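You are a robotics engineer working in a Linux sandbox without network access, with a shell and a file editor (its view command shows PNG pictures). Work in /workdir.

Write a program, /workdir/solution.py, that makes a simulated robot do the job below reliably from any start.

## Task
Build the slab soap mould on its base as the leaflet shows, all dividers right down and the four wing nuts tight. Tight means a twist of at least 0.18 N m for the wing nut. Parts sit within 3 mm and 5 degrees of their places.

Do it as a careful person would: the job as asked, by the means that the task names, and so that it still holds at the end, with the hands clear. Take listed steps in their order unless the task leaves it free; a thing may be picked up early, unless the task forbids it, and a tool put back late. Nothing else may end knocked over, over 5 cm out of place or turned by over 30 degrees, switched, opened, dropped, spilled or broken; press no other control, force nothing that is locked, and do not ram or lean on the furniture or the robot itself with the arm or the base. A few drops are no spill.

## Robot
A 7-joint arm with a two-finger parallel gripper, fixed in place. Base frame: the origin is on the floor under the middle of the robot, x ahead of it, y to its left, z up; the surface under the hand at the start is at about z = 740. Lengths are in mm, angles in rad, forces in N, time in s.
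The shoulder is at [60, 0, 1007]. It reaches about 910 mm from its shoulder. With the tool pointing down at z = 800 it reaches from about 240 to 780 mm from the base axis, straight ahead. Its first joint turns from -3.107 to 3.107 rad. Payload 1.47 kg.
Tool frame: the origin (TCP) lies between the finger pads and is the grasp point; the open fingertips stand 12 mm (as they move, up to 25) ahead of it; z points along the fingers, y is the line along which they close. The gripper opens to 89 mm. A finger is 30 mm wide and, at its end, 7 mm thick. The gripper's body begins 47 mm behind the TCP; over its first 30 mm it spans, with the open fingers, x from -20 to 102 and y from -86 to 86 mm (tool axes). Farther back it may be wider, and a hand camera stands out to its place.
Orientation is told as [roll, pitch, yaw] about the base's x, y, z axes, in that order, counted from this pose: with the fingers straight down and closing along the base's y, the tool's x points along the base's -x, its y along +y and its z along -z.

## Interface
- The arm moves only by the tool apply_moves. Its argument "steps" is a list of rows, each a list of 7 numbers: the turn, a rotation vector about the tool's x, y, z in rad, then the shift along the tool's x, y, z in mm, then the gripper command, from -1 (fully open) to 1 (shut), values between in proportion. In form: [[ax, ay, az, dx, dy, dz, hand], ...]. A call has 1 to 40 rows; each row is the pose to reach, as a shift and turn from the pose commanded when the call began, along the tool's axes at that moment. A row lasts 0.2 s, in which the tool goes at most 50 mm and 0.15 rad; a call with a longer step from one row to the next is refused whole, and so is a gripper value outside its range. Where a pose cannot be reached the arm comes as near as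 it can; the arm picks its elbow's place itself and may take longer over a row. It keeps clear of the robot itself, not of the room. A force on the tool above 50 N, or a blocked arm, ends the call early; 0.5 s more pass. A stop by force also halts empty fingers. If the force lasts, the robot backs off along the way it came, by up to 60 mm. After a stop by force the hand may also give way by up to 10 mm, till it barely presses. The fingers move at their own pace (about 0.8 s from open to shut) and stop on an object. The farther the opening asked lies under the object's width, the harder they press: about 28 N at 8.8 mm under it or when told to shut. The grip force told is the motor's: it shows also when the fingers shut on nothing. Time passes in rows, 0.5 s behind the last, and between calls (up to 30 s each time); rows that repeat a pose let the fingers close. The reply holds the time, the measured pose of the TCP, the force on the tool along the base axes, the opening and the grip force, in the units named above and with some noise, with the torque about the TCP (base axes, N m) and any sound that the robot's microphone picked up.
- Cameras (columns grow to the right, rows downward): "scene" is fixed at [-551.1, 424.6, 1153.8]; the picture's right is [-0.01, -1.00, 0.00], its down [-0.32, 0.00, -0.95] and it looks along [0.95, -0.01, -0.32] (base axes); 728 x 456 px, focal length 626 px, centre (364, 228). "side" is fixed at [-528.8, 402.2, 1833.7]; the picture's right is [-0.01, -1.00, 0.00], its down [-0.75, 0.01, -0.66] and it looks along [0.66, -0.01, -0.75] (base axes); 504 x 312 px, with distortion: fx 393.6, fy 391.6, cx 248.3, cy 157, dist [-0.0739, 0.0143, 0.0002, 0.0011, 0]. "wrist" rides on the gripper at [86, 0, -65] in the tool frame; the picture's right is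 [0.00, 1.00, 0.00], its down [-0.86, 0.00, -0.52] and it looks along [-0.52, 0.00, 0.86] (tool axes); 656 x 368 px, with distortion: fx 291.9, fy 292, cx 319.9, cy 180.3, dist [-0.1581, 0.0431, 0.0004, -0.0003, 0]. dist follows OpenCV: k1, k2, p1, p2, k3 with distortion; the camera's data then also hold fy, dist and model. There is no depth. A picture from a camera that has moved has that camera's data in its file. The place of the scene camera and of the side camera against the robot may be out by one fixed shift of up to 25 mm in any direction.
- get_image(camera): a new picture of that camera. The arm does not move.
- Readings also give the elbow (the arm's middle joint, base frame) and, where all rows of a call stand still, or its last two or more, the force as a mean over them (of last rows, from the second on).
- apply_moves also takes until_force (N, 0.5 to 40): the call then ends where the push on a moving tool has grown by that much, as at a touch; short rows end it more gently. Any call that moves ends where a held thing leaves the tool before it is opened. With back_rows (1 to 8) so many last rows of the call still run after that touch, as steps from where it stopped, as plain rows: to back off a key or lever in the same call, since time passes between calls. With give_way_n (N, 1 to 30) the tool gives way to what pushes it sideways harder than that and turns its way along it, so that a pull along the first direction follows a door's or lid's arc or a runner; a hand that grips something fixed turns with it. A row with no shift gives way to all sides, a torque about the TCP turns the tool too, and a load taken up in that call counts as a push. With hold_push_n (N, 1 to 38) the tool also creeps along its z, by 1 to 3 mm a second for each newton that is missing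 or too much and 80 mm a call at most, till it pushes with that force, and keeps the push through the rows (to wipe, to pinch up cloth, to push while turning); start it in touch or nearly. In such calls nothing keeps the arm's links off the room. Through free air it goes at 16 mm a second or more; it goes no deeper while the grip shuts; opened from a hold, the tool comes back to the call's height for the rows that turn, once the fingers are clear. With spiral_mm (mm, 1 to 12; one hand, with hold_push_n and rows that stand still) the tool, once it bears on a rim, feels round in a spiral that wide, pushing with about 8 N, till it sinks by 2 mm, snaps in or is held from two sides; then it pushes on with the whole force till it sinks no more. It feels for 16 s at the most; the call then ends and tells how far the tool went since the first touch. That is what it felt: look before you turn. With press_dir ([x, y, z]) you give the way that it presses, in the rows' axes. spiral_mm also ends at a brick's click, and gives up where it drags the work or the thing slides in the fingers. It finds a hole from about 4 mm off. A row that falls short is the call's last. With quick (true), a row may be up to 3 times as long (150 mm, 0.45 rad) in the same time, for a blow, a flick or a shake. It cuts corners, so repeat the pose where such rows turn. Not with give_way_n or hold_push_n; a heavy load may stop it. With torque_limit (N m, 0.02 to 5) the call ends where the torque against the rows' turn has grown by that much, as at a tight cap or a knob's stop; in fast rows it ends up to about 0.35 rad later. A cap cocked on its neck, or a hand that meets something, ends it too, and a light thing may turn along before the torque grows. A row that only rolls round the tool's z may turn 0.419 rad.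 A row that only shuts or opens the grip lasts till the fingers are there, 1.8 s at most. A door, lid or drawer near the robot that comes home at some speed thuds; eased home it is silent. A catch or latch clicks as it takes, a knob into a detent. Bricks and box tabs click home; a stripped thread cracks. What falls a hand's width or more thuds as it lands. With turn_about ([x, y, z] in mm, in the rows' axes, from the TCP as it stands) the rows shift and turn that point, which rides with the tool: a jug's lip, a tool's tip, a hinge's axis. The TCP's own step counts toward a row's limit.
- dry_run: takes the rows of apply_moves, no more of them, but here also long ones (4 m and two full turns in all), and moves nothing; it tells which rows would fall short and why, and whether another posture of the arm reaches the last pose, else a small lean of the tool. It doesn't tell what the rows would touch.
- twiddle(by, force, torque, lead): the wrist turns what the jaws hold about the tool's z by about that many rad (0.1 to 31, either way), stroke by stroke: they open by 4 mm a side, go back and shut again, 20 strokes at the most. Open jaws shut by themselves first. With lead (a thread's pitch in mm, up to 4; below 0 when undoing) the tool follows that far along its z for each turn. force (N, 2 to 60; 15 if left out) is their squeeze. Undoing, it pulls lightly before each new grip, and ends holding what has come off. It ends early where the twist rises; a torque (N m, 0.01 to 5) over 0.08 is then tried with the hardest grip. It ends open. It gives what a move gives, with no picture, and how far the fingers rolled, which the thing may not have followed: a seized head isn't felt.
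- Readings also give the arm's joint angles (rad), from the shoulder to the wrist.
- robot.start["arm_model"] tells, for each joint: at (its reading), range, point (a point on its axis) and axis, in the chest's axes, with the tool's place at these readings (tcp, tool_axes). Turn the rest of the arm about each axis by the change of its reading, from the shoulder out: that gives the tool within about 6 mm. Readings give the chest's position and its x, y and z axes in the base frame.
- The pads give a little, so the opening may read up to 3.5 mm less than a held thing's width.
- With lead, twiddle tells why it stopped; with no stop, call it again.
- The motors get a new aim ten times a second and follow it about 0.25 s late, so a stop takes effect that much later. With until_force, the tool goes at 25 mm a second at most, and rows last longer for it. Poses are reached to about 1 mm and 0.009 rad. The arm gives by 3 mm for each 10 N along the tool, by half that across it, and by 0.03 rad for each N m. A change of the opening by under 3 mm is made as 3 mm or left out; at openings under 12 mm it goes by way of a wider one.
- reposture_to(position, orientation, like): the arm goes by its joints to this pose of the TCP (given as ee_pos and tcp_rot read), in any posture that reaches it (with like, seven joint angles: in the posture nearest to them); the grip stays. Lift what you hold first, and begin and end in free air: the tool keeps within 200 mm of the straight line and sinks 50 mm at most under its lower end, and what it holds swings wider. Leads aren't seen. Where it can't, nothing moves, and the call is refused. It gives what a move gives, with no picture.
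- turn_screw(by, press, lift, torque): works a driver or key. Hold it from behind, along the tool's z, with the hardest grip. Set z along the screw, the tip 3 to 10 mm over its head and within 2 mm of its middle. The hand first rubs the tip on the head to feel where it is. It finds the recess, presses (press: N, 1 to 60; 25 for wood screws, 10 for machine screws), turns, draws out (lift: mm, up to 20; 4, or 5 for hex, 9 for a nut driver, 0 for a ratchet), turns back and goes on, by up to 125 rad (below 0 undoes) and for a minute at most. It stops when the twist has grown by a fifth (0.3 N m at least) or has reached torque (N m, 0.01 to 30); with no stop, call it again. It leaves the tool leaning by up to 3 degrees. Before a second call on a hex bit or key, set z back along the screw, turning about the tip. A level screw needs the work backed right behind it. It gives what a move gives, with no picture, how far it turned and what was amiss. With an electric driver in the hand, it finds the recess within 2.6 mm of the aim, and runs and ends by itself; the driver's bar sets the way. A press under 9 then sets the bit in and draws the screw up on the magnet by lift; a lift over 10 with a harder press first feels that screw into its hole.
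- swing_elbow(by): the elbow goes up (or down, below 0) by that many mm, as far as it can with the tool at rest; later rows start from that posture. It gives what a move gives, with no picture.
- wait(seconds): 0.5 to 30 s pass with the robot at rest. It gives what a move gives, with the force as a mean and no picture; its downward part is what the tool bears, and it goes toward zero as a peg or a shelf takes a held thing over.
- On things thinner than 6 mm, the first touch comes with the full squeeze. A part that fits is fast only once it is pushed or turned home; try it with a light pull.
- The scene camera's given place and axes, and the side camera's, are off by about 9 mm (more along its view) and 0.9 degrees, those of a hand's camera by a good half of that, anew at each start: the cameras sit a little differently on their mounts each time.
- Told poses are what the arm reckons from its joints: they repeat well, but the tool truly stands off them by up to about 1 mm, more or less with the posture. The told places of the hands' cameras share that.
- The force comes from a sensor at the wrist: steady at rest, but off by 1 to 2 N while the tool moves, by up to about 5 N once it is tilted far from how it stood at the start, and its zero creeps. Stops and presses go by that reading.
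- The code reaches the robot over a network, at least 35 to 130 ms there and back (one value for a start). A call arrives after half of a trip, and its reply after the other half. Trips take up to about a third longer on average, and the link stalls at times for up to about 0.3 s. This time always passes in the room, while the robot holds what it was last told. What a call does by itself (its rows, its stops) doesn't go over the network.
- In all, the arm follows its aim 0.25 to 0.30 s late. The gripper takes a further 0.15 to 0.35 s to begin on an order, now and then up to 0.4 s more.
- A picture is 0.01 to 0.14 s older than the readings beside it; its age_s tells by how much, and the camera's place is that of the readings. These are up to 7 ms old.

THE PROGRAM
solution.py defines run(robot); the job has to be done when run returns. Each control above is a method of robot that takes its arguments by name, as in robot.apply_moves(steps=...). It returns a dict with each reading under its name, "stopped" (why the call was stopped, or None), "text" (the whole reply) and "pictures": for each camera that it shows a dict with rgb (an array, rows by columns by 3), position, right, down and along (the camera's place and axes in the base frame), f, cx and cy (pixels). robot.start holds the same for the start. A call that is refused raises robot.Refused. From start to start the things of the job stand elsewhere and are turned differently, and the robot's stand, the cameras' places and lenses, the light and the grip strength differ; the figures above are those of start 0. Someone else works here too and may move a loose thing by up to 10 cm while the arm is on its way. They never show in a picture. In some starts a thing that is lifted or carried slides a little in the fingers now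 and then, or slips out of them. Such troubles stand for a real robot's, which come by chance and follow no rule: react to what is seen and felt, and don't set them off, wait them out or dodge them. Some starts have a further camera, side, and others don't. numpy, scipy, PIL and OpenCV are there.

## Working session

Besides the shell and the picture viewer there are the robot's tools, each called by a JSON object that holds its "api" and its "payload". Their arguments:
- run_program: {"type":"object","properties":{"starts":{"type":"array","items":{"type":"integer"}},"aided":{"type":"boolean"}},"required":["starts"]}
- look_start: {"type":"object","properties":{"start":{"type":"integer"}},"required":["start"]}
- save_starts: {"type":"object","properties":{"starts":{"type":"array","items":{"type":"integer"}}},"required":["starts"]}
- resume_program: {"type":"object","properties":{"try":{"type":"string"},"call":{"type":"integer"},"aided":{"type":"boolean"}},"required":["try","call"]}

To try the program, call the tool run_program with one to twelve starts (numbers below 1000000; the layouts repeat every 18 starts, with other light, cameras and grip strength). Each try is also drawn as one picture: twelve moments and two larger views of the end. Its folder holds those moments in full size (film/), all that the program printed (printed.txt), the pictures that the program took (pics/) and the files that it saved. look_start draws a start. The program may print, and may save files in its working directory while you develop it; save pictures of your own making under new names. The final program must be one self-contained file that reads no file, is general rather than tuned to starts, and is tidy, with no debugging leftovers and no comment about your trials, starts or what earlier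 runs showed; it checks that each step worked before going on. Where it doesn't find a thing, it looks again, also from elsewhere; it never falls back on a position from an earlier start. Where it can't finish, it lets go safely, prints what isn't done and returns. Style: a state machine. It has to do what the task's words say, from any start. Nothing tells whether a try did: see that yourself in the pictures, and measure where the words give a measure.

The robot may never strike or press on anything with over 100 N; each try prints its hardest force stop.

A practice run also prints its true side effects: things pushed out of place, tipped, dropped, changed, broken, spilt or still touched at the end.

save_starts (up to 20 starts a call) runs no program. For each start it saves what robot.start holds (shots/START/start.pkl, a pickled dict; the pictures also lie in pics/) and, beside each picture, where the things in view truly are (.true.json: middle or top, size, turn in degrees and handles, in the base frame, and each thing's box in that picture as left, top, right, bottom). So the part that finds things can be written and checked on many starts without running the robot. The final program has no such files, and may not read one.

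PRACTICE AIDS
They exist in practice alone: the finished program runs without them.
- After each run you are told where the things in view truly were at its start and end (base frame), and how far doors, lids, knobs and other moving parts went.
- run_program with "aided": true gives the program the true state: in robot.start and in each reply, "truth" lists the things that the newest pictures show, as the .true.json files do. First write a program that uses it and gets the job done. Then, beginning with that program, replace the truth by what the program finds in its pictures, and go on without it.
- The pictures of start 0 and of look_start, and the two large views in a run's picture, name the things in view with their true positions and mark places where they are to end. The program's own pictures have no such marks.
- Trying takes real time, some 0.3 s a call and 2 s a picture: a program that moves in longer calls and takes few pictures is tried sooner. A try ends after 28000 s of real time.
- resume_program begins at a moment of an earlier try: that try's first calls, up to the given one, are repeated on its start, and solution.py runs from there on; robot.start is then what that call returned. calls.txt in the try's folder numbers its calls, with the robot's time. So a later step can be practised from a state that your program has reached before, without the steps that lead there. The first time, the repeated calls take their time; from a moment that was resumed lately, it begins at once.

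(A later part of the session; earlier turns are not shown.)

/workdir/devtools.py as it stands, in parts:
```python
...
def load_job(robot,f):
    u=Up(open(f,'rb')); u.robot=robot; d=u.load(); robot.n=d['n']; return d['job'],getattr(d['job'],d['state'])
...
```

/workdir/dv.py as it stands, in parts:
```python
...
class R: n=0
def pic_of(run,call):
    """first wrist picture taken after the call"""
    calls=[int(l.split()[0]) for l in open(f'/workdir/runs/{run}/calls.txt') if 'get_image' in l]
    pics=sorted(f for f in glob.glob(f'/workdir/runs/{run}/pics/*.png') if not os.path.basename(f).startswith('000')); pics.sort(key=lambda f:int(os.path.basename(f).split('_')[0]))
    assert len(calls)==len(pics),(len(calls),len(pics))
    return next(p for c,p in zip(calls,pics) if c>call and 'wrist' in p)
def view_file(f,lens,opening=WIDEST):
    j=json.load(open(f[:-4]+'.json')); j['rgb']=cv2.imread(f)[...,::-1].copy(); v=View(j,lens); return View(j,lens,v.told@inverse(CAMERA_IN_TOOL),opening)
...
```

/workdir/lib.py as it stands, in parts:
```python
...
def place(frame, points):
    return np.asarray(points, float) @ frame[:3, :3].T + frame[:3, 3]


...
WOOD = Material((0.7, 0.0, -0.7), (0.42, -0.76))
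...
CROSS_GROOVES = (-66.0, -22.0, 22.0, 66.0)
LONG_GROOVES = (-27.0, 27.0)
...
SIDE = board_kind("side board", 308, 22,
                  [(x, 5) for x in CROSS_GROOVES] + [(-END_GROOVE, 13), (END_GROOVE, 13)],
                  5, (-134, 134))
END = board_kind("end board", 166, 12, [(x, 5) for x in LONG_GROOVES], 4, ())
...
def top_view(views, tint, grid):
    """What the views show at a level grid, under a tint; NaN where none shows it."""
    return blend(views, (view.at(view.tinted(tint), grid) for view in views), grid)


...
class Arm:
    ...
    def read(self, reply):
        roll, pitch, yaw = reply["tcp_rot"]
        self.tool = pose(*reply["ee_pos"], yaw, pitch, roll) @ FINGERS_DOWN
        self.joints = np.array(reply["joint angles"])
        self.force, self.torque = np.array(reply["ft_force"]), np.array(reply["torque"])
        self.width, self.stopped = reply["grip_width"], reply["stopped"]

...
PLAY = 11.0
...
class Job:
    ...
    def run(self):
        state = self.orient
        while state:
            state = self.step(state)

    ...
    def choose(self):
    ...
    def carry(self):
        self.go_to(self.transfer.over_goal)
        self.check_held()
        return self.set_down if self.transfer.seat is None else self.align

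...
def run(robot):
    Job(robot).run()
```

```bash
cd /workdir && cat src/75_grasps.py src/20_kinematics.py; cat dv.py devtools.py x_a.py x_r.py x_f.py; cat ed.py
```

```text
# ---------------------------------------------------------------- planning grips and places

PITCHES = (0.0, 0.17, -0.17, 0.35, -0.35, 0.52, -0.52)
# Where the fingertips may take a part: places along it, and their height over its underside.
HOLDS = {SIDE: [(x, 22) for x in (0, 30, -30, 60, -60)],
         END: [(x, z) for z in (24, 34) for x in (0, 25, -25, 50, -50, 68, -68)],
         LONG: [(0, 26), (0, 40), (44, 24), (-44, 24)],
         CROSS: [(0, 26), (0, 40)],
         BAR: [(x, 2.5) for x in (0, 25, -25, 50, -50)]}
PLAY = 11.0
LIFT = 65.0
HOVER = 22.0
NUT_SPAN = NUT.size[0]
# The last joint's angle at which the hand begins to turn a nut.
FIRST_ROLL = -1.7


class Grip:
    """The tool's pose in a part's frame, and the part's width between the pads."""

    def __init__(self, tips, width):
        self.tool = tips @ FINGERS_DOWN @ pose(z=-tip_reach(width))
        self.width, self.hand = width, hand_boxes(width + PLAY)

    def pinched(self, tool):
        """The tool's pose nearest to the given one in which the pads lie flat on the part."""
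        across = self.tool[:3, 1]
        flat = np.eye(3) - np.outer(across, across)
        ahead = unit(flat @ tool[:3, 2])
        origin = self.tool[:3, 3] + flat @ (tool[:3, 3] - self.tool[:3, 3])
        return np.vstack([np.c_[np.cross(across, ahead), across, ahead, origin], [0, 0, 0, 1]])


def leaning_grips(holds, pitches=PITCHES, shifts=(0,), frame=np.eye(4)):
    """Grips for holds (x, y, z, yaw, width), the upright ones first.

    A shift brings the hold nearer to the fingertips' lower corner.
    """
    rated = []
    for hold, pitch, shift, flip in itertools.product(holds, pitches, shifts, (0, math.pi)):
        x, y, z, yaw, width = hold
        if shift * pitch >= 0:
            lowest = 2.5 + (15 - abs(shift)) * abs(math.sin(pitch))
            tips = frame @ pose(x, y, max(z, lowest), yaw + flip, pitch) @ pose(-shift)
            rated.append((abs(x) / 3 + 2 * abs(z - holds[0][2]) + 60 * abs(pitch),
                          Grip(tips, width)))
    return [grip for _, grip in sorted(rated, key=lambda pair: pair[0])]


GRIPS = {kind: leaning_grips([(x, 0, z, 0, kind.size[1]) for x, z in holds])
         for kind, holds in HOLDS.items()}
GRIPS[NUT] = leaning_grips([(0, 0, 11, 0, 4)], [0.0])


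def shifting_grips(rest):
    """Grips that only shift a nut. They may stand askew to it, as the pads turn it into line."""
    grips = []
    for skew, off in ((0.0, 8), (0.3, 5), (-0.3, 5)):
        if rest is UPRIGHT:
            holds = [(0, 0, 4, skew, 16), (0, 0, 5, QUARTER + skew, NUT_SPAN)]
            grips += leaning_grips(holds, PITCHES, (-off, off))
            grips += leaning_grips([(x, 0, 11, skew, 4) for x in (-23, 23)], PITCHES[:3])
        else:
            by_tips, by_ends = (0, -4.25, 3, QUARTER + skew, NUT_SPAN), (0, 0, 3, skew, 20)
            grips += leaning_grips([by_tips], PITCHES, (-off, off), inverse(rest))
            grips += leaning_grips([by_ends], PITCHES[:5], (0,), inverse(rest))
    return grips


def righting_grips(rest):
    """Grips on the wing tips of a fallen nut, in which it can be turned towards its foot.

    The hand leans towards the wings, and the fingers' lower corner stands beside their tips.
    """
    leans = [(0.175, 12), (0.35, 10), (0.52, 8)][:1 if rest is TIPPED else 3]
    corners = [pose(0, -4.25 - beside, 2.2, QUARTER, -lean) for lean, beside in leans]
    return [Grip(inverse(rest) @ corner @ pose(15), NUT_SPAN) for corner in corners]


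# Let go like this, a nut falls on its foot.
NEARLY_UPRIGHT = pose(z=6, roll=0.384)
HANDLES = leaning_grips([(0, 0, 32, 0, SIDE.size[1])], [0.0])


class Transfer:
    """How a part gets to a goal: the grip, and the arm's postures over both ends."""

    def __init__(self, part, grip, over_part, goal, over_goal, seat=None, flip=None):
        self.part, self.grip, self.over_part = part, grip, over_part
        self.goal, self.over_goal, self.seat, self.flip = goal, over_goal, seat, flip
        self.origin, self.hold = part.frame, grip.tool


class Planner:
    """Finds grips and places that the arm can reach without touching anything."""

    def __init__(self, scene, part, sunk):
        self.scene, self.part = scene, part
        self.obstacles = scene.obstacles(part, sunk)

    def run_from(self, frame, grip, height):
        """The posture at the top of a clear upright run of the part from the pose, or None."""
        tool = frame @ grip.tool
        if reach_to(tool @ pose(z=-247)) > 715 or grip.hand.at(tool).gaps(self.obstacles).min() < 1:
            return None
        run = np.array([lifted(tool, rise) for rise in np.linspace(0, height, 4)])
        joints = best_posture(run, grip.hand, self.obstacles, 1.0)
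        return None if joints is None else joints[-1]

    def takings(self, grips):
        """Those of the grips that can take the part where it is, each with its posture."""
        for grip in grips:
            if grip not in self.part.spurned:
                over_part = self.run_from(self.part.frame, grip, LIFT)
                if over_part is not None:
                    yield grip, over_part

    def seatings(self, grip):
        """(goal, posture, seat, flip) for the free seats that the grip allows."""
        scene, kind = self.scene, self.part.kind
        for seat in scene.free_seats(kind):
            target = scene.target(kind, seat)
            if kind is NUT:
                first = bearing_of(target[:3, 3]) - FIRST_ROLL - heading(target @ grip.tool)
                turns = [first] if self.can_screw(target @ pose(yaw=first) @ grip.tool) else []
            else:
                turns = [0.0] if kind in (SIDE, END) else [0.0, math.pi]
            for flip in (pose(yaw=turn) for turn in turns):
                over_goal = self.run_from(target @ flip, grip, scene.entry(kind) + HOVER)
                if over_goal is not None:
                    yield target @ flip, over_goal, seat, flip

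    def can_screw(self, tool):
        sweep = np.array([tool @ pose(yaw=roll) for roll in np.arange(-0.5, 4.1, 0.3)])
        hand = hand_boxes(NUT_SPAN + PLAY)
        return reach_to(tool) < 685 and best_posture(sweep, hand, self.obstacles, 3.0) is not None

    def free_places(self, rest):
        """Poses on the free bench for the part, resting as given, the handiest first."""
        spots = [self.scene.bench @ pose(x, y)
                 for x in np.arange(-900, -90, 45.0) for y in np.arange(60, 400, 45.0)]
        spots.sort(key=lambda spot: abs(reach_to(spot) - 430) + apart(spot, self.part.frame) / 4)
        for spot, yaw in itertools.product(spots, np.arange(12) * math.pi / 6):
            goal = spot @ pose(yaw=yaw) @ rest
            if self.scene.is_free(self.part.kind.solid.at(goal), [self.part], 30):
                yield goal

    def direct(self):
        """The transfer of the part to a seat in one grip, or None."""
        if self.part.kind is NUT and rest_of(self.part) is not UPRIGHT:
            return None
        for grip, over_part in self.takings(GRIPS[self.part.kind]):
            for seating in self.seatings(grip):
                return Transfer(self.part, grip, over_part, *seating)
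        return None

    def seating_grip(self):
        """The best grip in which the part could be seated, or None."""
        return next((grip for grip in GRIPS[self.part.kind] if any(self.seatings(grip))), None)

    def aside(self, grips, rest, next_grip, next_rest=None):
        """The transfer of the part to a free place where the next grip can take it, or None."""
        for grip, over_part in itertools.islice(self.takings(grips), 2):
            for goal in itertools.islice(self.free_places(rest), 400):
                over_goal = self.run_from(goal, grip, LIFT - HOVER)
                later = goal if next_rest is None else goal @ inverse(rest) @ next_rest
                if over_goal is not None and self.run_from(later, next_grip, LIFT) is not None:
                    return Transfer(self.part, grip, over_part, goal, over_goal)
        return None

    def indirect(self):
        """The transfer that brings the part nearer to a state in which it can be seated."""
        part = self.part
        wanted = self.seating_grip()
        if wanted is None or part.kind in (LONG, CROSS):
            return None
        if part.kind is not NUT:
            return self.aside(GRIPS[part.kind], np.eye(4), wanted)
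        rest = rest_of(part)
        if rest is UPRIGHT:
            return self.aside(shifting_grips(rest), rest, wanted)
        on_side = righting_grips(LYING)
        if rest is TIPPED:
            turned = self.aside(righting_grips(rest), lifted(LYING, 4), on_side[0], LYING)
        else:
            turned = self.aside(on_side, NEARLY_UPRIGHT, wanted, UPRIGHT)
        return turned or self.aside(shifting_grips(rest), rest, righting_grips(rest)[0])


def plan_transfer(scene, parts):
    """The best transfer for one of the parts, or None."""
    for way, sunk, part in itertools.product((Planner.direct, Planner.indirect), (0, 65), parts):
        transfer = way(Planner(scene, part, sunk))
        if transfer:
            return transfer
    return None


def plan_slide(scene, parts):
    """The transfer of the near side board that slides the mould to where a part can be seated."""
    sides = sorted(scene.guides(END), key=lambda side: reach_to(side.frame))
    if not sides:
        return None
    handle, home = sides[0], scene.base.frame
    planner = Planner(scene, handle, 0)

    def worth(slide):
        carry_along(scene.mould, slide @ home)
        planners = [Planner(scene, part, 0) for part in parts]
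        if parts[0].kind is NUT:
            count = len(list(planners[0].seatings(GRIPS[NUT][0])))
        else:
            count = any(planner.direct() for planner in planners)
        carry_along(scene.mould, home)
        return count

    best, most = None, worth(np.eye(4))
    enough = len(scene.free_seats(NUT)) if parts[0].kind is NUT else 1
    for sign in (-1, 1):
        slides = (pose(*(sign * step * handle.frame[:3, 1])) for step in range(10, 160, 10))
        free = list(itertools.takewhile(
            lambda slide: scene.is_free(solids(scene.mould).at(slide), scene.mould, 8), slides))
        for slide, further in zip(free, free[1:] + free[-1:]):
            if most < enough and (count := worth(slide)) > most:
                best, most = further, count
    taking = next(planner.takings(HANDLES), None)
    if best is None or taking is None:
        return None
    return Transfer(handle, *taking, best @ handle.frame, None)


# ---------------------------------------------------------------- the arm's build

FINGERS_DOWN = pose(pitch=math.pi)
CAMERA_IN_TOOL = np.array([[0, -0.8562, -0.5166, 86.3], [1, 0, 0, 0],
                           [0, -0.5166, 0.8562, -65.4], [0, 0, 0, 1.0]])
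WIDEST = 88.8
JOINT_STEPS = np.array([[60, 0, 1007], [0, 0, 0], [0, 0, 293], [52.5, 0, 0],
                        [-77.5, 0, 342.5], [0, 0, 0], [-76, 0, 97]], float)
TOOL_ON_FLANGE = pose(z=149.8, yaw=math.pi)
SHOULDER = JOINT_STEPS[0]
LOWEST = np.array([-3.054, -2.024, -3.054, -0.052, -3.054, -1.658, -3.054])
HIGHEST = np.array([3.054, 2.059, 3.054, 3.159, 3.054, 3.106, 3.054])
SWINGS = (0.0, -0.35, 0.35, -0.8, 0.8)
# Balls that cover the links: link, middle in that link's frame, radius.
LINK_BALLS = [(2, (0, 0, -140), 70), (2, (10, 0, -60), 70), (3, (0, 0, 0), 92),
              (3, (-60, 0, 70), 70), (4, (0, 0, -200), 55), (4, (0, 0, -140), 55),
              (4, (0, 0, -75), 64), (5, (0, 0, 0), 72), (6, (0, 0, -95), 56),
              (6, (0, 0, -45), 50), (6, (0, 0, 5), 46)]


def links(joints):
    """Poses of the seven links and of the tool for each row of joint angles."""
    joints = np.atleast_2d(joints)
    out = np.empty((len(joints), 8, 4, 4))
    frame = np.eye(4)
    for k in range(7):
        step = np.tile(np.eye(4), (len(joints), 1, 1))
        a, b = (2, 0) if k % 2 else (0, 1)
        step[:, a, a] = step[:, b, b] = np.cos(joints[:, k])
        step[:, b, a] = np.sin(joints[:, k])
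        step[:, a, b] = -step[:, b, a]
        step[:, :3, 3] = JOINT_STEPS[k]
        out[:, k] = frame = frame @ step
    out[:, 7] = frame @ TOOL_ON_FLANGE
    return out


def solve_joints(tools, joints, rounds=25):
    """Joint angles for the tool poses, keeping the third joint; and which rows got there."""
    joints = np.array(joints, float)
    for _ in range(rounds):
        chain = links(joints)
        miss = np.c_[(tools[:, :3, 3] - chain[:, 7, :3, 3]) / 300,
                     spin_of(tools[:, :3, :3] @ chain[:, 7, :3, :3].transpose(0, 2, 1))]
        axes = np.stack([chain[:, k, :3, 1 if k % 2 else 2] for k in range(7)], 1)
        arms = (chain[:, 7:, :3, 3] - chain[:, :7, :3, 3]) / 300
        slopes = np.concatenate([np.cross(axes, arms), axes], 2)
        slopes[:, 2] = 0
        normal = slopes @ slopes.transpose(0, 2, 1) + 1e-4 * np.eye(7)
        change = np.linalg.solve(normal, slopes @ miss[..., None])[..., 0]
        joints += change / np.maximum(1, abs(change).max(1, keepdims=True) / 0.4)
        joints[:, 3] = np.maximum(joints[:, 3], 0.5)
    joints[:, 4::2] = wrap(joints[:, 4::2])
    inside = (joints > LOWEST + 0.12) & (joints < HIGHEST - 0.12)
    return joints, inside.all(1) & (np.linalg.norm(miss, axis=1) < 1e-3) & (joints[:, 3] > 0.6)


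def postures(tools, swing):
    """Elbow-up joint angles for the tool poses with the third joint at swing."""
    tools = np.reshape(tools, (-1, 4, 4))
    wrist = tools[:, :3, 3] - 247 * tools[:, :3, 2] - SHOULDER
    bearing = np.arctan2(wrist[:, 1], wrist[:, 0])
    seed = np.tile([0, 0.3, 0, 1.6, 0, 1.2, 0.0], (len(tools), 1))
    seed[:, 2] = swing
    seed[:, 0] = bearing - 0.7 * seed[:, 2]
    seed[:, 6] = bearing - np.arctan2(tools[:, 1, 1], tools[:, 0, 1]) - math.pi / 2
    return solve_joints(tools, seed)


def tip_reach(opening):
    """How far the fingertips stand ahead of the TCP."""
    return math.sqrt(55 ** 2 - (35.5 - (WIDEST - opening) / 2) ** 2) - 30.0


def finger_boxes(opening):
    tip, half = tip_reach(opening), opening / 2
    spans = []
    for side in (-1, 1):
        spans += [(-15, 15, side * half, side * (half + 6.5), tip - 11, tip),
                  (-15, 15, side * half, side * (half + 12.5), tip - 45, tip - 11),
                  (-15, 15, side * half, side * (half + 28), tip - 65, tip - 45)]
    return Boxes.spanning(*spans)


def hand_boxes(opening):
    wide = 50 + 36 * opening / WIDEST
    body = Boxes.spanning((-20, 20, -wide, wide, -90, -40), (-36, 36, -50, 50, -140, -50),
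                          (-54, -36, -25, 25, -120, -78), (68, 110, -22, 22, -102, -58),
                          (30, 80, -12, 12, -135, -85))
    return Boxes.joined([finger_boxes(opening), body])


def clearance(joints, hand, obstacles):
    """Least gap between the arm, with the given boxes on its tool, and the obstacles."""
    chain = links(joints)
    count = len(chain)
    balls = np.stack([chain[:, link] @ pose(*middle) for link, middle, _ in LINK_BALLS], 1)
    radii = np.tile([ball[2] for ball in LINK_BALLS], count)
    arm = Boxes(balls, np.zeros((len(radii), 3)), radii)
    return np.minimum(arm.gaps(obstacles).reshape(count, -1).min(1),
                      hand.at(chain[:, 7]).gaps(obstacles).reshape(count, -1).min(1))


import sys,json,glob,os,re
exec(open('/workdir/lib.py').read()); exec(open('/workdir/devtools.py').read())
class R: n=0
def pic_of(run,call):
    """first wrist picture taken after the call"""
    calls=[int(l.split()[0]) for l in open(f'/workdir/runs/{run}/calls.txt') if 'get_image' in l]
    pics=sorted(f for f in glob.glob(f'/workdir/runs/{run}/pics/*.png') if not os.path.basename(f).startswith('000')); pics.sort(key=lambda f:int(os.path.basename(f).split('_')[0]))
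    assert len(calls)==len(pics),(len(calls),len(pics))
    return next(p for c,p in zip(calls,pics) if c>call and 'wrist' in p)
def view_file(f,lens,opening=WIDEST):
    j=json.load(open(f[:-4]+'.json')); j['rgb']=cv2.imread(f)[...,::-1].copy(); v=View(j,lens); return View(j,lens,v.told@inverse(CAMERA_IN_TOOL),opening)
def at(run,call,state='*'):
    job,_=load_job(R(),sorted(glob.glob(f'/workdir/runs/{run}/job{call:04d}_{state}.pkl'))[0])
    v=view_file(pic_of(run,call),job.arm.lens,max(job.arm.width,0))
    t=job.arm.tool; rel_=inverse(t)@v.told
    if job.held: job.held.frame=job.arm.tool@inverse(job.transfer.hold)
    v.tool=t; v.hand=finger_boxes(max(job.arm.width,0)).at(t).grown(2.5)
    return job,v
def overlay(v,parts,k=2,box=None,gain=1):
    im=cv2.resize(np.ascontiguousarray(v.rgb[...,::-1]),None,fx=k,fy=k,interpolation=cv2.INTER_CUBIC); im=np.uint8(np.clip(im*float(gain),0,255))
    for p in parts:
        P=place(p.frame,p.kind.points); ok=~Boxes.joined([solids(parts,p),v.hand]).hide(v.eye,P)
        for x,y in v.project(P)[ok]: cv2.circle(im,(int(((x+.5)*k-.5)*16),int(((y+.5)*k-.5)*16)),14,(0,0,255),-1,cv2.LINE_AA,4)
    if box: im=im[box[1]*k:box[3]*k,box[0]*k:box[2]*k]
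    return im
def show(ims,cols=2):
    ims=list(ims)
    while len(ims)%cols: ims.append(ims[0]*0)
    cv2.imwrite('/workdir/v/m.jpg',np.vstack([np.hstack(ims[i:i+cols]) for i in range(0,len(ims),cols)]),[cv2.IMWRITE_JPEG_QUALITY,92])
def survey_views(run,a,b,lens):
    calls=[int(l.split()[0]) for l in open(f'/workdir/runs/{run}/calls.txt') if 'get_image' in l]
    pics=sorted((f for f in glob.glob(f'/workdir/runs/{run}/pics/*.png') if not os.path.basename(f).startswith('000')),key=lambda f:int(os.path.basename(f).split('_')[0]))
    return [view_file(p,lens) for c,p in zip(calls,pics) if a<c<=b and 'wrist' in p]
# ================= dev only
import pickle, time, os, json, sys
np.set_printoptions(precision=2, suppress=True, linewidth=190)
KINDS={'mould base':BASE,'side board':SIDE,'end board':END,'long divider':LONG,'cross divider':CROSS,'clamp bar':BAR,'wing nut':NUT}
def parts_of(T):
    return [Part(KINDS[t['name']],pose(*t['centre'][:2],t['foot_top_z'][0],np.radians(t['yaw']+90*(t['name']=='clamp bar')))) for t in T if t['name'] in KINDS]
class Spy:
    def __init__(s,robot,verbose=True):
        s.r=robot; s.start=robot.start; s.Refused=robot.Refused; s.n=0; s.verbose=verbose; s.last=robot.start; s.t0=time.time()
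    def __getattr__(s,name):
        f=getattr(s.r,name)
        def call(**k):
            s.n+=1; t=time.time()
            try: r=f(**k)
            except s.Refused as e:
                print(f'#{s.n} {name} REFUSED {e}',np.round(k.get('position',0)),np.round(k.get('like',0),2),'from',s.last['joint angles']); raise
            if 'truth' in r: s.truth=r['truth']
            if name!='get_image': s.last=r
            if s.verbose and name not in('get_image','wait','dry_run'):
                o={a:b for a,b in k.items() if a not in('steps','position','orientation','like')}
                x=[l for l in r['text'].split('\n') if not any(l.startswith(a) for a in ('time_s','ee_pos','tcp_rot','ft_force','torque','grip_','joint angles','elbow','chest','mean force'))]
                print(f"#{s.n} {name[:6]} n={len(k.get('steps',[]))} {o or ''} t={r['time_s']:.0f} ({time.time()-t:.1f}) p={r['ee_pos']} r={r['tcp_rot']} F={r['ft_force']} M={r['torque']} w={r['grip_width']} {r['grip_force']} q={np.round(r['joint angles'],2)}",' '.join(x)[:300])
            return r
        return call
def fmt(f): return f'({f[0,3]:.2f},{f[1,3]:.2f},{f[2,3]:.2f} | {1000*spin_of(f).round(4)})'

def rel(a,b):
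    d=inverse(a)@b; return f'[{d[0,3]:.2f} {d[1,3]:.2f} {d[2,3]:.2f} | '+' '.join(f'{1000*v:.0f}' for v in spin_of(d))+']'
_fit=fit; LOUD=[False]
def fit(parts,views,others,spread):
    f=parts[0].frame; r=_fit(parts,views,others,spread)
    if LOUD[0] and (LOUD[0]==2 or not (spread is PLAY_SPREAD)): print(f'   fit {parts[0].kind.name}x{len(parts)} {r:.2f} {rel(f,parts[0].frame)}')
    return r
_ov=Patch.overlap
def ov(s,n):
    r=_ov(s,n)
    if LOUD[0]: print(f'   nut {"ULT"[[r is rest_of(n) for r in RESTS].index(True)]} {place(n.frame,[0,0,10])[:2]} {np.degrees(heading(n.frame)):.0f} {r:.2f}')
    return r
Patch.overlap=ov
class Pk(pickle.Pickler):
    def persistent_id(s,o):
        if isinstance(o,Kind): return o.name
        if isinstance(o,Spy): return 'robot'
class Up(pickle.Unpickler):
    def persistent_load(s,i): return s.robot if i=='robot' else {k.name:k for k in KINDS.values()}[i]
    def find_class(s,m,n): return globals()[n] if n in globals() and not m.startswith('numpy') else super().find_class(m,n)
def save_job(job,state):
    d={'job':job,'state':state.__name__,'n':job.robot.n}
    import sys,types
    m=sys.modules.setdefault(Job.__module__,types.ModuleType(Job.__module__))
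    for k,v in globals().items():
        if isinstance(v,type) and v.__module__==Job.__module__: setattr(m,k,v)
    Pk(open(f'job{job.robot.n:04d}_{state.__name__}.pkl','wb')).dump(d)
def load_job(robot,f):
    u=Up(open(f,'rb')); u.robot=robot; d=u.load(); robot.n=d['n']; return d['job'],getattr(d['job'],d['state'])
def nuts(robot): 
    T=robot.r.get_image(camera='scene').get('truth',[]) ; robot.n+=1
    return [(t['centre'],t['yaw'],t['tilt']) for t in T if t['name']=='wing nut']
def keep(v,name): pickle.dump(v.__dict__|{'lens':None,'hand':None},open(name+'.pkl','wb')); cv2.imwrite(name+'.png',v.rgb[...,::-1])

def drive(job,state,until=None,save=('choose','align','recover','carry')):
    robot=job.robot
    while state:
        T=job.transfer
        print('==',robot.n,state.__name__,T.part.kind.name if T else '',f"t={robot.last['time_s']:.0f} real={time.time()-robot.t0:.0f}",flush=True)
        if state.__name__=='recover': print('TRUTH',[(t['name'],t['centre'],t['yaw'],t['tilt']) for t in robot.r.get_image(camera='scene').get('truth',[])]); robot.n+=1
        if state.__name__ in save: save_job(job,state)
        if until and until(job,state): break
        LOUD[0]=state.__name__ not in('orient','survey'); robot.verbose=robot.loud=='all' or state.__name__ in robot.loud
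        name=state.__name__; held=job.held
        if name=='align': f0=job.arm.tool@inverse(T.hold)
        state=job.step(state)
        if name=='align' and held:
            c=place(f0,[0,0,held.kind.size[2]/2]); ts=[t for t in getattr(robot,'truth',[]) if t['name']==held.kind.name]
            if ts:
                t=min(ts,key=lambda t:np.linalg.norm(t['centre']-c)); tilt=np.degrees(np.arccos(min(f0[2,2],1)))
                d=(t['centre']-c)@f0[:3,:3]
                print('   HELD',held.kind.name,'true-model',d.round(1),'tilt',t['tilt'],round(tilt,1),'SLID' if np.linalg.norm(d)>2.6 or abs(t['tilt']-tilt)>1.4 else '')
    return state
Spy.loud=()

import contextlib,traceback
@contextlib.contextmanager
def logged():
    with open('log.txt','w',buffering=1) as f, contextlib.redirect_stdout(f):
        try: yield
        except Exception: traceback.print_exc(file=f)
def run(robot):
    with logged():
        robot=Spy(robot,False); robot.loud='all'; job=Job(robot)
        drive(job,job.orient,lambda j,s:j.setbacks>=4)
def resumed(robot):
    import glob
    run=open('/workdir/resume.txt').read().split()
    t=robot.start['time_s']; best=None
    for r in run:
        calls={int(l.split()[0]):float(l.split()[1]) for l in open(f'/workdir/runs/{r}/calls.txt') if l[0].isdigit()}
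        for f in glob.glob(f'/workdir/runs/{r}/job*.pkl'):
            d=abs(calls.get(int(os.path.basename(f)[3:7]),1e9)-t)
            if best is None or d<best[0]: best=(d,f)
    print('resume',best)
    return load_job(robot,best[1])
exec(open('/workdir/x_r.py').read())
def run(robot):
    with logged():
        robot=Spy(robot,False); robot.loud=()
        job,state=resumed(robot); arm=job.arm
        for z in (40,26):
            GRIPS[LONG]=leaning_grips([(0,0,z,0,4)])
            drive(job,job.choose,lambda j,s:s.__name__=='enter',save=())
            seated=job.seated_tool(6,0); robot.verbose=True
            arm.glide(lifted(seated,58),step=5); arm.rest(); print(arm.force,arm.torque)
            for k in range(3): arm.rise(-2,step=1,until_force=1.2)
            for k in range(8):
                arm.rise(-1.5); 
            arm.rise(25); robot.verbose=False
            T=job.transfer; T.goal,T.over_goal,T.seat=T.origin,T.over_part,None
            drive(job,job.carry,lambda j,s:s.__name__=='survey',save=())
def sub(f,a,b):
    import glob
    f=glob.glob(f'/workdir/src/{f}*.py')[0] if f.isdigit() else f
    s=open(f).read(); assert s.count(a)==1,(f,a,s.count(a)); open(f,'w').write(s.replace(a,b))
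def cut(f,a,b,new):
    import glob
    f=glob.glob(f'/workdir/src/{f}*.py')[0] if f.isdigit() else f
    s=open(f).read(); assert s.count(a)==1,(f,a,s.count(a)); i=s.index(a); j=s.index(b,i) if b else len(s); open(f,'w').write(s[:i]+new+s[j:])
```

```bash
cd /workdir && cp -r src src_v5 && cat q26.py; cat build.py; cat sm.py; cat tr.py; ls runs | tail -40 | tr '\n' ' '; ls runs/035_start11 | head -30 | tr '\n' ' '
```

```text
exec(open('dv.py').read())
import sys
from multiprocessing import Pool
def one(run):
    job,_=load_job(R(),sorted(glob.glob(run+'/job*choose.pkl'))[0]); views=job.views; sc=job.scene; out=[]
    known=[sc.base]
    for kind in (SIDE,END,LONG,CROSS,BAR):
        area=(sc.bench,-560,0,-20,560) if kind in(LONG,CROSS) else (sc.bench,-BENCH_SPAN,0,-40,560)
        r=[]
        for part in candidates(kind,len(SEATS[kind])+4,views,area):
            if kind in(SIDE,END): face_grooves(part,views)
            s=fit([part],views,solids(known),on_table(2,.015))
            top=place(part.frame,kind.points+kind.inward*min(kind.size[1]/2,5))[None]
            l=blend(views,(v.at(v.likeness(kind.material),top) for v in views),top)
            real=any(apart(part.frame,p.frame)<5 for p in sc.loose if p.kind is kind)
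            r.append((round(s,2),round(np.mean(np.nan_to_num(l)>.4),2),'*' if real else ''))
        known+=[p for p in sc.loose if p.kind is kind]
        out.append(kind.name[:4]+' '+' '.join(f'{a}/{b}{c}' for a,b,c in sorted(r,reverse=True) if a>.35))
    return run[5:]+' '+' | '.join(out)
print('\n'.join(Pool(4).map(one,sorted(glob.glob('runs/033*')+glob.glob('runs/029*')))))
import sys,glob
def source(): return ''.join(open(f).read() for f in sorted(glob.glob('/workdir/src/[0-9]*.py'))).rstrip()+'\n'
if __name__=='__main__':
    s=source(); open('/workdir/lib.py','w').write(s)
    if len(sys.argv)>1 and sys.argv[1]!='lib':
        if sys.argv[1]=='final': open('/workdir/solution.py','w').write(s)
        else: open('/workdir/solution.py','w').write(s+'\n\n'+open('/workdir/devtools.py').read()+'\n\n'+open(sys.argv[1]).read())
"""summary of runs: python3 sm.py 024"""
import sys,re,glob
for f in sorted(glob.glob(f'/workdir/runs/{sys.argv[1]}*/log.txt')):
    L=open(f).read().split('\n'); S=[l for l in L if l.startswith('==')]
    ex=[]
    for l in L:
        if l.startswith('== '): cur=' '.join(l.split()[1:5])
        if l.startswith(('Setback','Not done','The mould is','Traceback')) or 'Error' in l or 'REFUSED' in l: ex.append(f'[{cur}] '+l[:110])
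        elif 'SLID' in l and not re.search(r'\d\d\d?\.\d* .*-3\d\.',l): ex.append(f'[{cur}] '+l.strip().split('true-model')[1])
        elif 'left the tool' in l and l.startswith('#'): pass
        elif re.search('heard|sound|thud|crack|left the tool|above 50|blocked|falls? short',l): ex.append(f'[{cur}] '+re.sub(r".*\]","",l)[:110])
    tr=[]
    for l in L:
        if l.startswith('== '): on=l.split()[2]=='enter'; tr+=[0] if on else []
        elif l.startswith('#') and on and 'until_force' not in l and ' n=1 ' not in l: tr[-1]+=1
    n=lambda k:sum(l.split()[2]==k for l in S)
    print(f.split('/')[-2],S[-1][3:] if S else '',{k:n(k) for k in('survey','slide','set_down','align','tighten')},'trials',tr); [print('    ',e) for e in ex[:int(sys.argv[2]) if len(sys.argv)>2 else 10]]
"""truth changes at each recover: python3 tr.py RUN_startS"""
import sys,re
for run in sys.argv[1:]:
  L=open(f'/workdir/runs/{run}/log.txt').read().split('\n'); print(run)
  for i,l in enumerate(L):
    if l.startswith('TRUTH'):
        j=max(k for k in range(i) if L[k].startswith('Setback')); kind=next((k for k in('side board','end board','long divider','cross divider','clamp bar','wing nut') if k in L[i-1]),'')
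        c=max(k for k in range(j) if L[k].startswith('#'))
        print('  ',L[i-1].split()[1],L[j][11:70],re.search(r'p=\[.*?\]',L[c]).group(0),'|',kind,[(tuple(int(x) for x in t[1]),int(t[2]),t[3]) for t in eval(l[6:]) if t[0]==kind])
020_start0 021_start0 022_start0 023_start0 024_start1 024_start13 024_start4 025_start1 025_start4 025_start9 026_start13 026_start9 027_start13 028_start13 029_start0 029_start2 029_start4 029_start9 030_start0 031_start0 032_start0 033_start10 033_start3 033_start5 033_start6 033_start7 033_start8 034_start7 035_start11 035_start12 035_start13 035_start14 035_start15 035_start16 035_start17 035_start18 035_start19 035_start20 035_start22 035_start23 calls.txt film film.png job0052_choose.pkl job0060_carry.pkl job0062_align.pkl job0073_choose.pkl job0082_carry.pkl job0084_align.pkl job0097_choose.pkl job0106_carry.pkl job0108_align.pkl job0123_choose.pkl job0132_carry.pkl job0135_align.pkl job0146_choose.pkl job0155_carry.pkl job0158_align.pkl job0242_align.pkl job0325_align.pkl job0423_recover.pkl job0424_carry.pkl job0464_choose.pkl job0473_carry.pkl job0475_align.pkl job0563_align.pkl job0640_align.pkl job0734_recover.pkl job0735_carry.pkl job0774_choose.pkl 
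```

```bash
cd /workdir && cat > q30.py <<'EOF'
exec(open('dv.py').read())
from multiprocessing import Pool
def contrast(part,views,inset=1.8,d=7):
    grooves = CROSS_GROOVES if part.kind is SIDE else LONG_GROOVES
    y=part.kind.size[1]/2-inset
    out=[]
    for s in (1,-1):
        spots=place(part.frame,[[(x+k,s*y,50) for x in grooves] for k in (0,-d,d)])
        a=top_view(views,WOOD.tint,spots)
        out.append(np.nanmean((a[1]+a[2])/2-a[0])/np.nanmean(a[1:]))
    return out
def one(run):
    fs=sorted(glob.glob(run+'/job*choose.pkl'))
    job,_=load_job(R(),fs[0]); views=job.views; sc=job.scene; out=[]
    for p in sc.loose:
        if p.kind in(SIDE,END): out.append(p.kind.name[0]+' %.2f/%.2f'%tuple(contrast(p,views)))
    out.append('| near')
    for f in fs[:4]:
        n=int(os.path.basename(f)[3:7]); nx=sorted(g for g in glob.glob(run+'/job*carry.pkl') if int(os.path.basename(g)[3:7])>n)
        if not nx: continue
        job,_=load_job(R(),nx[0]); p=job.held
        if p.kind not in(SIDE,END): continue
        v=view_file(pic_of(run[5:],n),job.arm.lens,p.kind.size[1]+PLAY)
        out.append(p.kind.name[0]+' %.2f/%.2f'%tuple(contrast(p,[v])))
    return run[5:]+' '+' '.join(out)
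print('\n'.join(Pool(2).map(one,sorted(glob.glob('runs/035*')+glob.glob('runs/033*')+glob.glob('runs/029*')))))
EOF
python3 build.py lib && time python3 q30.py 2>&1 | grep -v Warn | grep -v nanmean
```

```text
029_start0 s 0.88/-0.01 s 0.88/-0.01 e 0.84/-0.00 e 0.76/-0.03 | near s 0.93/0.01 s 0.94/0.00 e 0.89/-0.01 e 0.90/-0.02
029_start2 s 0.89/-0.01 s 0.94/0.00 e 0.92/0.00 e 0.89/0.02 | near s 0.94/-0.01 s 0.94/0.02 e 0.92/-0.03 e 0.93/-0.01
029_start4 s 0.90/-0.00 s 0.91/0.00 e 0.84/0.01 e 0.83/0.00 | near s 0.94/0.02 s 0.94/0.02 e 0.94/0.02 e 0.48/0.01
029_start9 s 0.91/-0.01 s 0.89/-0.01 e 0.79/-0.01 e 0.86/-0.01 | near s 0.93/0.01 s 0.93/0.01 e 0.90/-0.01 e 0.90/-0.00
033_start10 s 0.93/-0.00 s 0.93/0.00 e 0.77/0.00 e 0.87/-0.00 | near s 0.93/-0.01 s 0.94/0.01 e 0.87/0.02 e 0.89/-0.01
033_start3 s 0.81/-0.00 s 0.85/-0.00 e 0.78/-0.01 e 0.76/0.01 | near s 0.94/0.02 s 0.96/0.02 e 0.92/0.01 e 0.89/0.00
033_start5 s 0.89/-0.00 s 0.91/-0.00 e 0.85/-0.01 e 0.86/0.01 | near s 0.95/0.01 s 0.92/0.00 e 0.91/-0.01 e 0.90/0.03
033_start6 s 0.91/-0.00 s 0.90/-0.01 e 0.87/0.01 e 0.88/0.01 | near s 0.94/0.01 s nan/nan s 0.94/0.02 s 0.93/0.01
033_start7 s 0.90/0.00 s 0.90/-0.00 e 0.88/-0.01 e 0.89/0.01 | near s 0.94/0.02 s 0.95/0.00 e 0.91/-0.06 e 0.91/0.01
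033_start8 s 0.87/-0.00 s 0.92/-0.01 e 0.86/0.01 e 0.81/-0.03 | near s 0.83/-0.00 s 0.93/0.01 e 0.92/0.02 e 0.94/-0.01
035_start11 s 0.89/-0.00 s 0.89/-0.00 e 0.84/0.01 e -0.00/0.79 | near s 0.92/0.01 s 0.92/0.02 e 0.91/-0.03 e -0.02/0.90
035_start12 s 0.88/0.00 s 0.90/0.00 e 0.81/0.00 e 0.82/-0.01 | near s 0.93/0.01 s 0.93/0.01 e 0.90/0.01 e 0.88/-0.05
035_start13 s 0.91/-0.01 s 0.92/-0.00 e 0.84/0.00 e 0.90/0.00 | near s 0.96/-0.00 s nan/nan s 0.94/-0.02 e 0.86/0.01
035_start14 s 0.79/-0.00 s 0.92/-0.00 e 0.86/0.00 e 0.83/0.02 | near s 0.94/-0.00 s 0.92/0.01 e 0.90/-0.00 e 0.94/0.04
035_start15 s 0.88/-0.00 s 0.88/0.02 e 0.85/0.03 e 0.84/0.02 | near s 0.87/0.02 s 0.94/0.00 e 0.90/-0.01 e 0.91/0.01
035_start16 s 0.94/-0.01 s 0.95/-0.00 e 0.87/-0.00 e 0.92/-0.00 | near s 0.93/0.00 s nan/nan s 0.94/0.02 e 0.93/-0.01
035_start17 s 0.86/-0.00 s 0.82/-0.00 e 0.83/-0.01 e 0.84/-0.00 | near s 0.94/-0.00 s 0.94/0.02 e 0.91/0.01 e 0.90/0.03
035_start18 s 0.85/-0.00 s 0.84/-0.00 e 0.80/0.00 e 0.78/0.00 | near s 0.93/0.02 s 0.93/-0.00 e 0.91/0.02 e 0.92/-0.01
035_start19 s 0.87/-0.01 s 0.90/0.00 e 0.80/0.00 e 0.87/-0.00 | near s 0.94/-0.00 s 0.94/0.01 e 0.81/0.01 e 0.91/0.02
035_start20 s 0.85/-0.02 s 0.91/-0.01 e 0.86/-0.01 e 0.86/-0.00 | near s 0.94/-0.01 s 0.94/-0.01 e 0.93/0.03 e 0.89/0.01
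035_start22 s 0.86/0.00 s 0.86/-0.01 e 0.81/0.01 e 0.82/0.00 | near s 0.93/0.03 s 0.94/0.02 e 0.91/0.00 e 0.94/0.01
035_start23 s 0.92/-0.00 s 0.90/-0.01 e 0.88/-0.00 e 0.90/-0.00 | near s 0.95/0.01 s 0.94/0.01 e 0.92/0.02 e 0.90/-0.00
real	0m9.291s
user	0m11.646s
sys	0m4.090s
```

```bash
cd /workdir && grep -n "^==\|   nut \|Setback" runs/035_start22/log.txt | tail -32 | cut -c1-110; grep -h "   nut " runs/035*/log.txt runs/033*/log.txt | awk '{print $NF}' | sort | uniq -c | tr '\n' ' '
```

```text
924:== 740 run_down wing nut t=1351 real=1253
929:== 744 run_down wing nut t=1360 real=1258
934:== 748 run_down wing nut t=1368 real=1264
939:== 752 run_down wing nut t=1377 real=1275
944:== 756 run_down wing nut t=1385 real=1280
949:== 760 run_down wing nut t=1394 real=1285
954:== 764 run_down wing nut t=1402 real=1291
959:== 768 run_down wing nut t=1411 real=1297
964:== 772 run_down wing nut t=1419 real=1303
969:== 776 run_down wing nut t=1428 real=1309
974:== 780 run_down wing nut t=1436 real=1315
979:== 784 tighten wing nut t=1443 real=1318
984:Setback in tighten: the wing nut jams before it is down
985:== 788 recover wing nut t=1452 real=1328
989:== 792 survey wing nut t=1458 real=1333
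1004:== 826 choose wing nut t=1495 real=1369
1005:Setback in choose: no wing nut is to be seen
1006:== 826 recover wing nut t=1495 real=1369
1009:== 829 survey wing nut t=1521 real=1374
1019:== 852 choose wing nut t=1547 real=1401
1020:== 852 sight wing nut t=1547 real=1402
1025:   nut T [ 73.13 710.96] -67 0.60
1026:== 858 choose wing nut t=1573 real=1407
1027:== 858 approach wing nut t=1573 real=1408
1031:   nut T [ 73.13 710.96] -67 0.42
1032:== 863 grasp wing nut t=1582 real=1411
1035:Setback in grasp: the fingers met something by the wing nut
1036:== 865 recover wing nut t=1585 real=1411
1040:== 869 survey wing nut t=1595 real=1414
1055:== 903 choose wing nut t=1634 real=1446
1056:Setback in choose: there is no way to bring a wing nut to its place
1057:== 903 recover  t=1634 real=1446
      1 0.42       1 0.46       1 0.48       1 0.50       2 0.51       4 0.58       1 0.59       2 0.60       4 0.61       2 0.62       5 0.63       1 0.64       6 0.65       8 0.66      12 0.67      17 0.68      16 0.69       8 0.70       9 0.71       6 0.72       4 0.73       4 0.74       5 0.77       2 0.78       1 0.79       5 0.80      15 0.81      36 0.82      32 0.83       6 0.84       8 0.85       8 0.86       3 0.87 
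```

```bash
cd /workdir && for f in runs/035*/log.txt runs/033*/log.txt runs/029*/log.txt runs/034*/log.txt; do awk '/^==/{s=$3} /^   nut /{print s,$2,$NF}' $f; done | sort | awk '{k=$1" "$2; a[k]=a[k]" "$3} END{for(k in a) print k":"a[k]}' | cut -c1-700
```

```text
sight L: 0.29 0.68 0.71 0.72 0.74 0.74 0.75 0.81 0.81 0.81 0.82 0.82 0.82 0.82 0.82 0.82 0.83 0.83 0.83 0.83 0.83 0.83 0.83 0.83 0.83 0.83 0.84 0.84 0.84 0.84 0.84 0.84 0.84 0.84 0.84 0.85 0.85 0.85 0.85 0.85 0.85 0.85 0.85 0.85 0.86 0.86 0.86 0.86 0.86 0.86 0.86 0.86 0.86 0.86 0.86 0.86 0.86 0.87 0.87 0.87 0.87
approach T: 0.42 0.78 0.81 0.82 0.82
approach U: 0.46 0.48 0.48 0.50 0.50 0.52 0.63 0.63 0.63 0.65 0.65 0.65 0.65 0.66 0.66 0.66 0.66 0.66 0.66 0.66 0.66 0.67 0.67 0.67 0.67 0.67 0.67 0.67 0.67 0.67 0.67 0.67 0.67 0.68 0.68 0.68 0.68 0.68 0.68 0.68 0.68 0.68 0.68 0.68 0.68 0.68 0.68 0.68 0.68 0.69 0.69 0.69 0.69 0.69 0.69 0.69 0.69 0.69 0.69 0.69 0.69 0.69 0.69 0.69 0.69 0.69 0.69 0.69 0.69 0.70 0.70 0.70 0.70 0.70 0.70 0.70 0.70 0.70 0.70 0.70 0.71 0.71 0.71 0.71 0.71 0.72 0.72 0.74 0.77
approach L: 0.51 0.51 0.53 0.53 0.56 0.57 0.58 0.58 0.58 0.58 0.58 0.58 0.59 0.59 0.60 0.61 0.61 0.61 0.61 0.62 0.62 0.63 0.63 0.65 0.65 0.66 0.66 0.68 0.68 0.68 0.68 0.69 0.69 0.70 0.70 0.71 0.71 0.71 0.71 0.72 0.72 0.72 0.72 0.73 0.73 0.73 0.73 0.73 0.73 0.73 0.74 0.74 0.75 0.76 0.76 0.76 0.76 0.79 0.80 0.82
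sight T: 0.60 0.70 0.71 0.77 0.80
sight U: 0.52 0.64 0.77 0.77 0.77 0.78 0.80 0.80 0.80 0.80 0.80 0.81 0.81 0.81 0.81 0.81 0.81 0.81 0.81 0.81 0.81 0.81 0.81 0.81 0.82 0.82 0.82 0.82 0.82 0.82 0.82 0.82 0.82 0.82 0.82 0.82 0.82 0.82 0.82 0.82 0.82 0.82 0.82 0.82 0.82 0.82 0.82 0.82 0.82 0.82 0.82 0.82 0.82 0.82 0.82 0.83 0.83 0.83 0.83 0.83 0.83 0.83 0.83 0.83 0.83 0.83 0.83 0.83 0.83 0.83 0.83 0.83 0.83 0.83 0.83 0.83 0.83 0.83 0.83 0.83 0.83 0.83 0.83 0.83 0.84 0.84 0.84 0.84 0.84 0.84
```

```bash
cd /workdir && python3 sm.py 035 6 | cut -c1-190; python3 sm.py 033 6 | cut -c1-190
```

```text
035_start11 1347 recover long divider t=2027 real=1514 {'survey': 3, 'slide': 0, 'set_down': 3, 'align': 16, 'tighten': 0} trials [0, 0, 0, 0, 13, 13, 13, 13, 13, 13, 13, 13, 13, 13, 13, 13]
     [327 enter long divider] Setback in enter: the long divider does not enter its seat
     [642 enter long divider] Setback in enter: the long divider does not enter its seat
     [968 enter long divider] Setback in enter: the long divider does not enter its seat
     [1259 enter long divider] Setback in enter: the long divider does not enter its seat
035_start12 786 finish wing nut t=1419 real=1268 {'survey': 0, 'slide': 1, 'set_down': 2, 'align': 16, 'tighten': 4} trials [4, 0, 0, 1, 0, 0, 0, 0, 0, 0, 0, 1]
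     [786 finish wing nut] The mould is built.
035_start13 852 finish wing nut t=1588 real=1405 {'survey': 1, 'slide': 3, 'set_down': 2, 'align': 16, 'tighten': 4} trials [0, 4, 0, 0, 0, 0, 0, 0, 0, 0, 0, 0]
     [358 grasp clamp bar] Setback in grasp: the fingers met something by the clamp bar
     [852 finish wing nut] The mould is built.
035_start14 864 finish wing nut t=1620 real=1338 {'survey': 0, 'slide': 1, 'set_down': 6, 'align': 16, 'tighten': 4} trials [2, 0, 0, 0, 0, 0, 0, 0, 0, 0, 0, 0]
     [864 finish wing nut] The mould is built.
035_start15 740 finish wing nut t=1348 real=1243 {'survey': 0, 'slide': 0, 'set_down': 2, 'align': 16, 'tighten': 4} trials [0, 2, 0, 0, 0, 0, 0, 0, 0, 0, 0, 0]
     [740 finish wing nut] The mould is built.
035_start16 994 finish wing nut t=1743 real=1498 {'survey': 1, 'slide': 3, 'set_down': 5, 'align': 19, 'tighten': 4} trials [2, 1, 14, 14, 13, 0, 0, 0, 4, 0, 0, 0, 1, 0, 0]
     [63 align side board]  [ 0.  -0.3 -6.5] tilt 0 0.5 SLID
     [139 align end board]  [  1.2  -0.5 -25.5] tilt 5 0.5 SLID
     [168 align end board]  [10.1 -1.  -8. ] tilt 14 4.3 SLID
     [197 align end board]  [17.9 -0.5  1.9] tilt 17 17.4 SLID
     [199 enter end board] Setback in enter: the end board does not enter its seat
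     [357 align long divider]  [ 1.1 -0.4 -3.8] tilt 0 0.3 SLID
035_start17 822 finish wing nut t=1518 real=1359 {'survey': 1, 'slide': 1, 'set_down': 1, 'align': 16, 'tighten': 4} trials [0, 0, 0, 0, 2, 0, 0, 0, 0, 0, 0, 4]
     [676 grasp wing nut] Setback in grasp: the wing nut has left the fingers
     [822 finish wing nut] The mould is built.
035_start18 930 finish wing nut t=1682 real=1422 {'survey': 2, 'slide': 0, 'set_down': 4, 'align': 16, 'tighten': 4} trials [1, 0, 2, 3, 0, 0, 0, 0, 0, 0, 0, 0]
     [61 align side board]  [  0.1   0.1 -25. ] tilt 0 0.1 SLID
     [135 align end board]  [ 0.5 -0.6 -1.7] tilt 2 0.3 SLID
     [208 align long divider]  [ 0.5 -0.2 -3.2] tilt 0 0.1 SLID
     [239 align cross divider]  [-0.5 -1.1 -2.3] tilt 0 0.0 SLID
     [731 carry wing nut] Setback in carry: the arm was stopped on its way (the held thing left the tool; the commanded pose is now the 
     [785 carry wing nut] Setback in carry: the arm was stopped on its way (the held thing left the tool; the commanded pose is now the 
035_start19 742 finish wing nut t=1377 real=1271 {'survey': 0, 'slide': 0, 'set_down': 2, 'align': 16, 'tighten': 4} trials [0, 1, 0, 0, 0, 0, 0, 0, 0, 0, 0, 1]
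     [742 finish wing nut] The mould is built.
035_start20 837 finish wing nut t=1533 real=1348 {'survey': 0, 'slide': 0, 'set_down': 3, 'align': 16, 'tighten': 4} trials [6, 0, 2, 0, 0, 0, 0, 0, 0, 0, 6, 0]
     [837 finish wing nut] The mould is built.
035_start22 903 recover  t=1634 real=1446 {'survey': 3, 'slide': 2, 'set_down': 2, 'align': 16, 'tighten': 4} trials [0, 0, 0, 3, 3, 0, 0, 0, 0, 0, 0, 0]
     [784 tighten wing nut] Setback in tighten: the wing nut jams before it is down
     [826 choose wing nut] Setback in choose: no wing nut is to be seen
     [863 grasp wing nut] Setback in grasp: the fingers met something by the wing nut
     [903 choose wing nut] Setback in choose: there is no way to bring a wing nut to its place
035_start23 893 finish wing nut t=1599 real=1369 {'survey': 1, 'slide': 0, 'set_down': 4, 'align': 17, 'tighten': 4} trials [0, 0, 0, 0, 0, 0, 0, 0, 0, 0, 4, 5, 4]
     [187 align long divider]  [ -0.4   0.2 -24.6] tilt 0 0.1 SLID
     [193 insert long divider] Setback in insert: the long divider does not go down
     [352 align cross divider]  [-2.7 -0.4 -0. ] tilt 0 0.3 SLID
     [893 finish wing nut] The mould is built.
033_start10 919 finish wing nut t=1593 real=1071 {'survey': 1, 'slide': 1, 'set_down': 1, 'align': 18, 'tighten': 4} trials [6, 5, 1, 1, 1, 1, 1, 1, 1, 1, 14, 14, 7, 3]
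     [472 choose clamp bar] Setback in choose: no clamp bar is to be seen
     [919 finish wing nut] The mould is built.
033_start3 773 finish wing nut t=1483 real=1060 {'survey': 0, 'slide': 0, 'set_down': 3, 'align': 18, 'tighten': 4} trials [1, 1, 1, 2, 1, 2, 1, 1, 1, 1, 1, 1, 5, 1]
     [128 align end board]  [-0.8 -0.8 -2.9] tilt 0 0.2 SLID
     [154 align long divider]  [ 2.6 -0.1 -0. ] tilt 0 0.1 SLID
     [260 align cross divider]  [ 0.3 -0.5 -4.9] tilt 0 0.5 SLID
     [272 align cross divider]  [ 1.  -0.1 -4.5] tilt 0 0.6 SLID
     [356 align clamp bar]  [-0.3  0.3 -4.3] tilt 0 0.2 SLID
     [773 finish wing nut] The mould is built.
033_start5 373 recover cross divider t=616 real=479 {'survey': 3, 'slide': 0, 'set_down': 1, 'align': 9, 'tighten': 0} trials [1, 1, 1, 1, 1, 3, 1]
     [222 carry cross divider] Setback in carry: the arm was stopped on its way (the held thing left the tool; the commanded pose is now the 
     [265 grasp cross divider] Setback in grasp: the cross divider has left the fingers
     [317 align cross divider] Setback in align: the cross divider has shifted too far in the fingers
     [317 align cross divider]  [ 0.3  6.4 -0.6] tilt 23 1.9 SLID
     [371 align cross divider] Setback in align: the cross divider has shifted too far in the fingers
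     [371 align cross divider]  [ 0.1  5.3 -0.7] tilt 17 1.8 SLID
033_start6 1133 recover wing nut t=2025 real=1369 {'survey': 7, 'slide': 3, 'set_down': 2, 'align': 16, 'tighten': 3} trials [1, 3, 5, 1, 1, 5, 0, 3, 1, 4, 1, 2]
     [90 grasp side board] Setback in grasp: the side board has left the fingers
     [169 carry end board] Setback in carry: the arm was stopped on its way (the held thing left the tool; the commanded pose is now the 
     [325 align cross divider]  [-0.1  0.6 -5. ] tilt 0 0.1 SLID
     [348 align cross divider]  [-1.4  0.9 -6.6] tilt 0 0.2 SLID
     [375 grasp cross divider] Setback in grasp: the cross divider has left the fingers
     [428 align cross divider]  [-2.5  0.7  0.1] tilt 0 0.1 SLID
033_start7 1184 finish wing nut t=2197 real=1488 {'survey': 6, 'slide': 1, 'set_down': 8, 'align': 19, 'tighten': 4} trials [6, 1, 1, 1, 1, 4, 0, 0, 1, 1, 1, 1, 1, 2, 5]
     [62 align side board]  [ 0.7 -0.4 -6.5] tilt 0 0.1 SLID
     [164 approach long divider] Setback in approach: the long divider is not where it was
     [205 approach long divider] Setback in approach: the long divider is not where it was
     [265 grasp long divider] Setback in grasp: the long divider has left the fingers
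     [317 align long divider]  [ 0.6 -0.6 -3.5] tilt 0 0.2 SLID
     [340 align long divider]  [ 5.  -0.3  0.8] tilt 14 0.6 SLID
033_start8 877 finish wing nut t=1621 real=1111 {'survey': 4, 'slide': 2, 'set_down': 2, 'align': 16, 'tighten': 4} trials [1, 1, 1, 1, 1, 1, 1, 1, 1, 0, 1, 1]
     [238 grasp cross divider] Setback in grasp: the cross divider has left the fingers
     [312 align cross divider]  [-2.3  0.8 -7.2] tilt 1 0.3 SLID
     [347 choose clamp bar] Setback in choose: no clamp bar is to be seen
     [367 choose clamp bar] Setback in choose: no clamp bar is to be seen
     [403 choose clamp bar] Setback in choose: no clamp bar is to be seen
     [877 finish wing nut] The mould is built.
```

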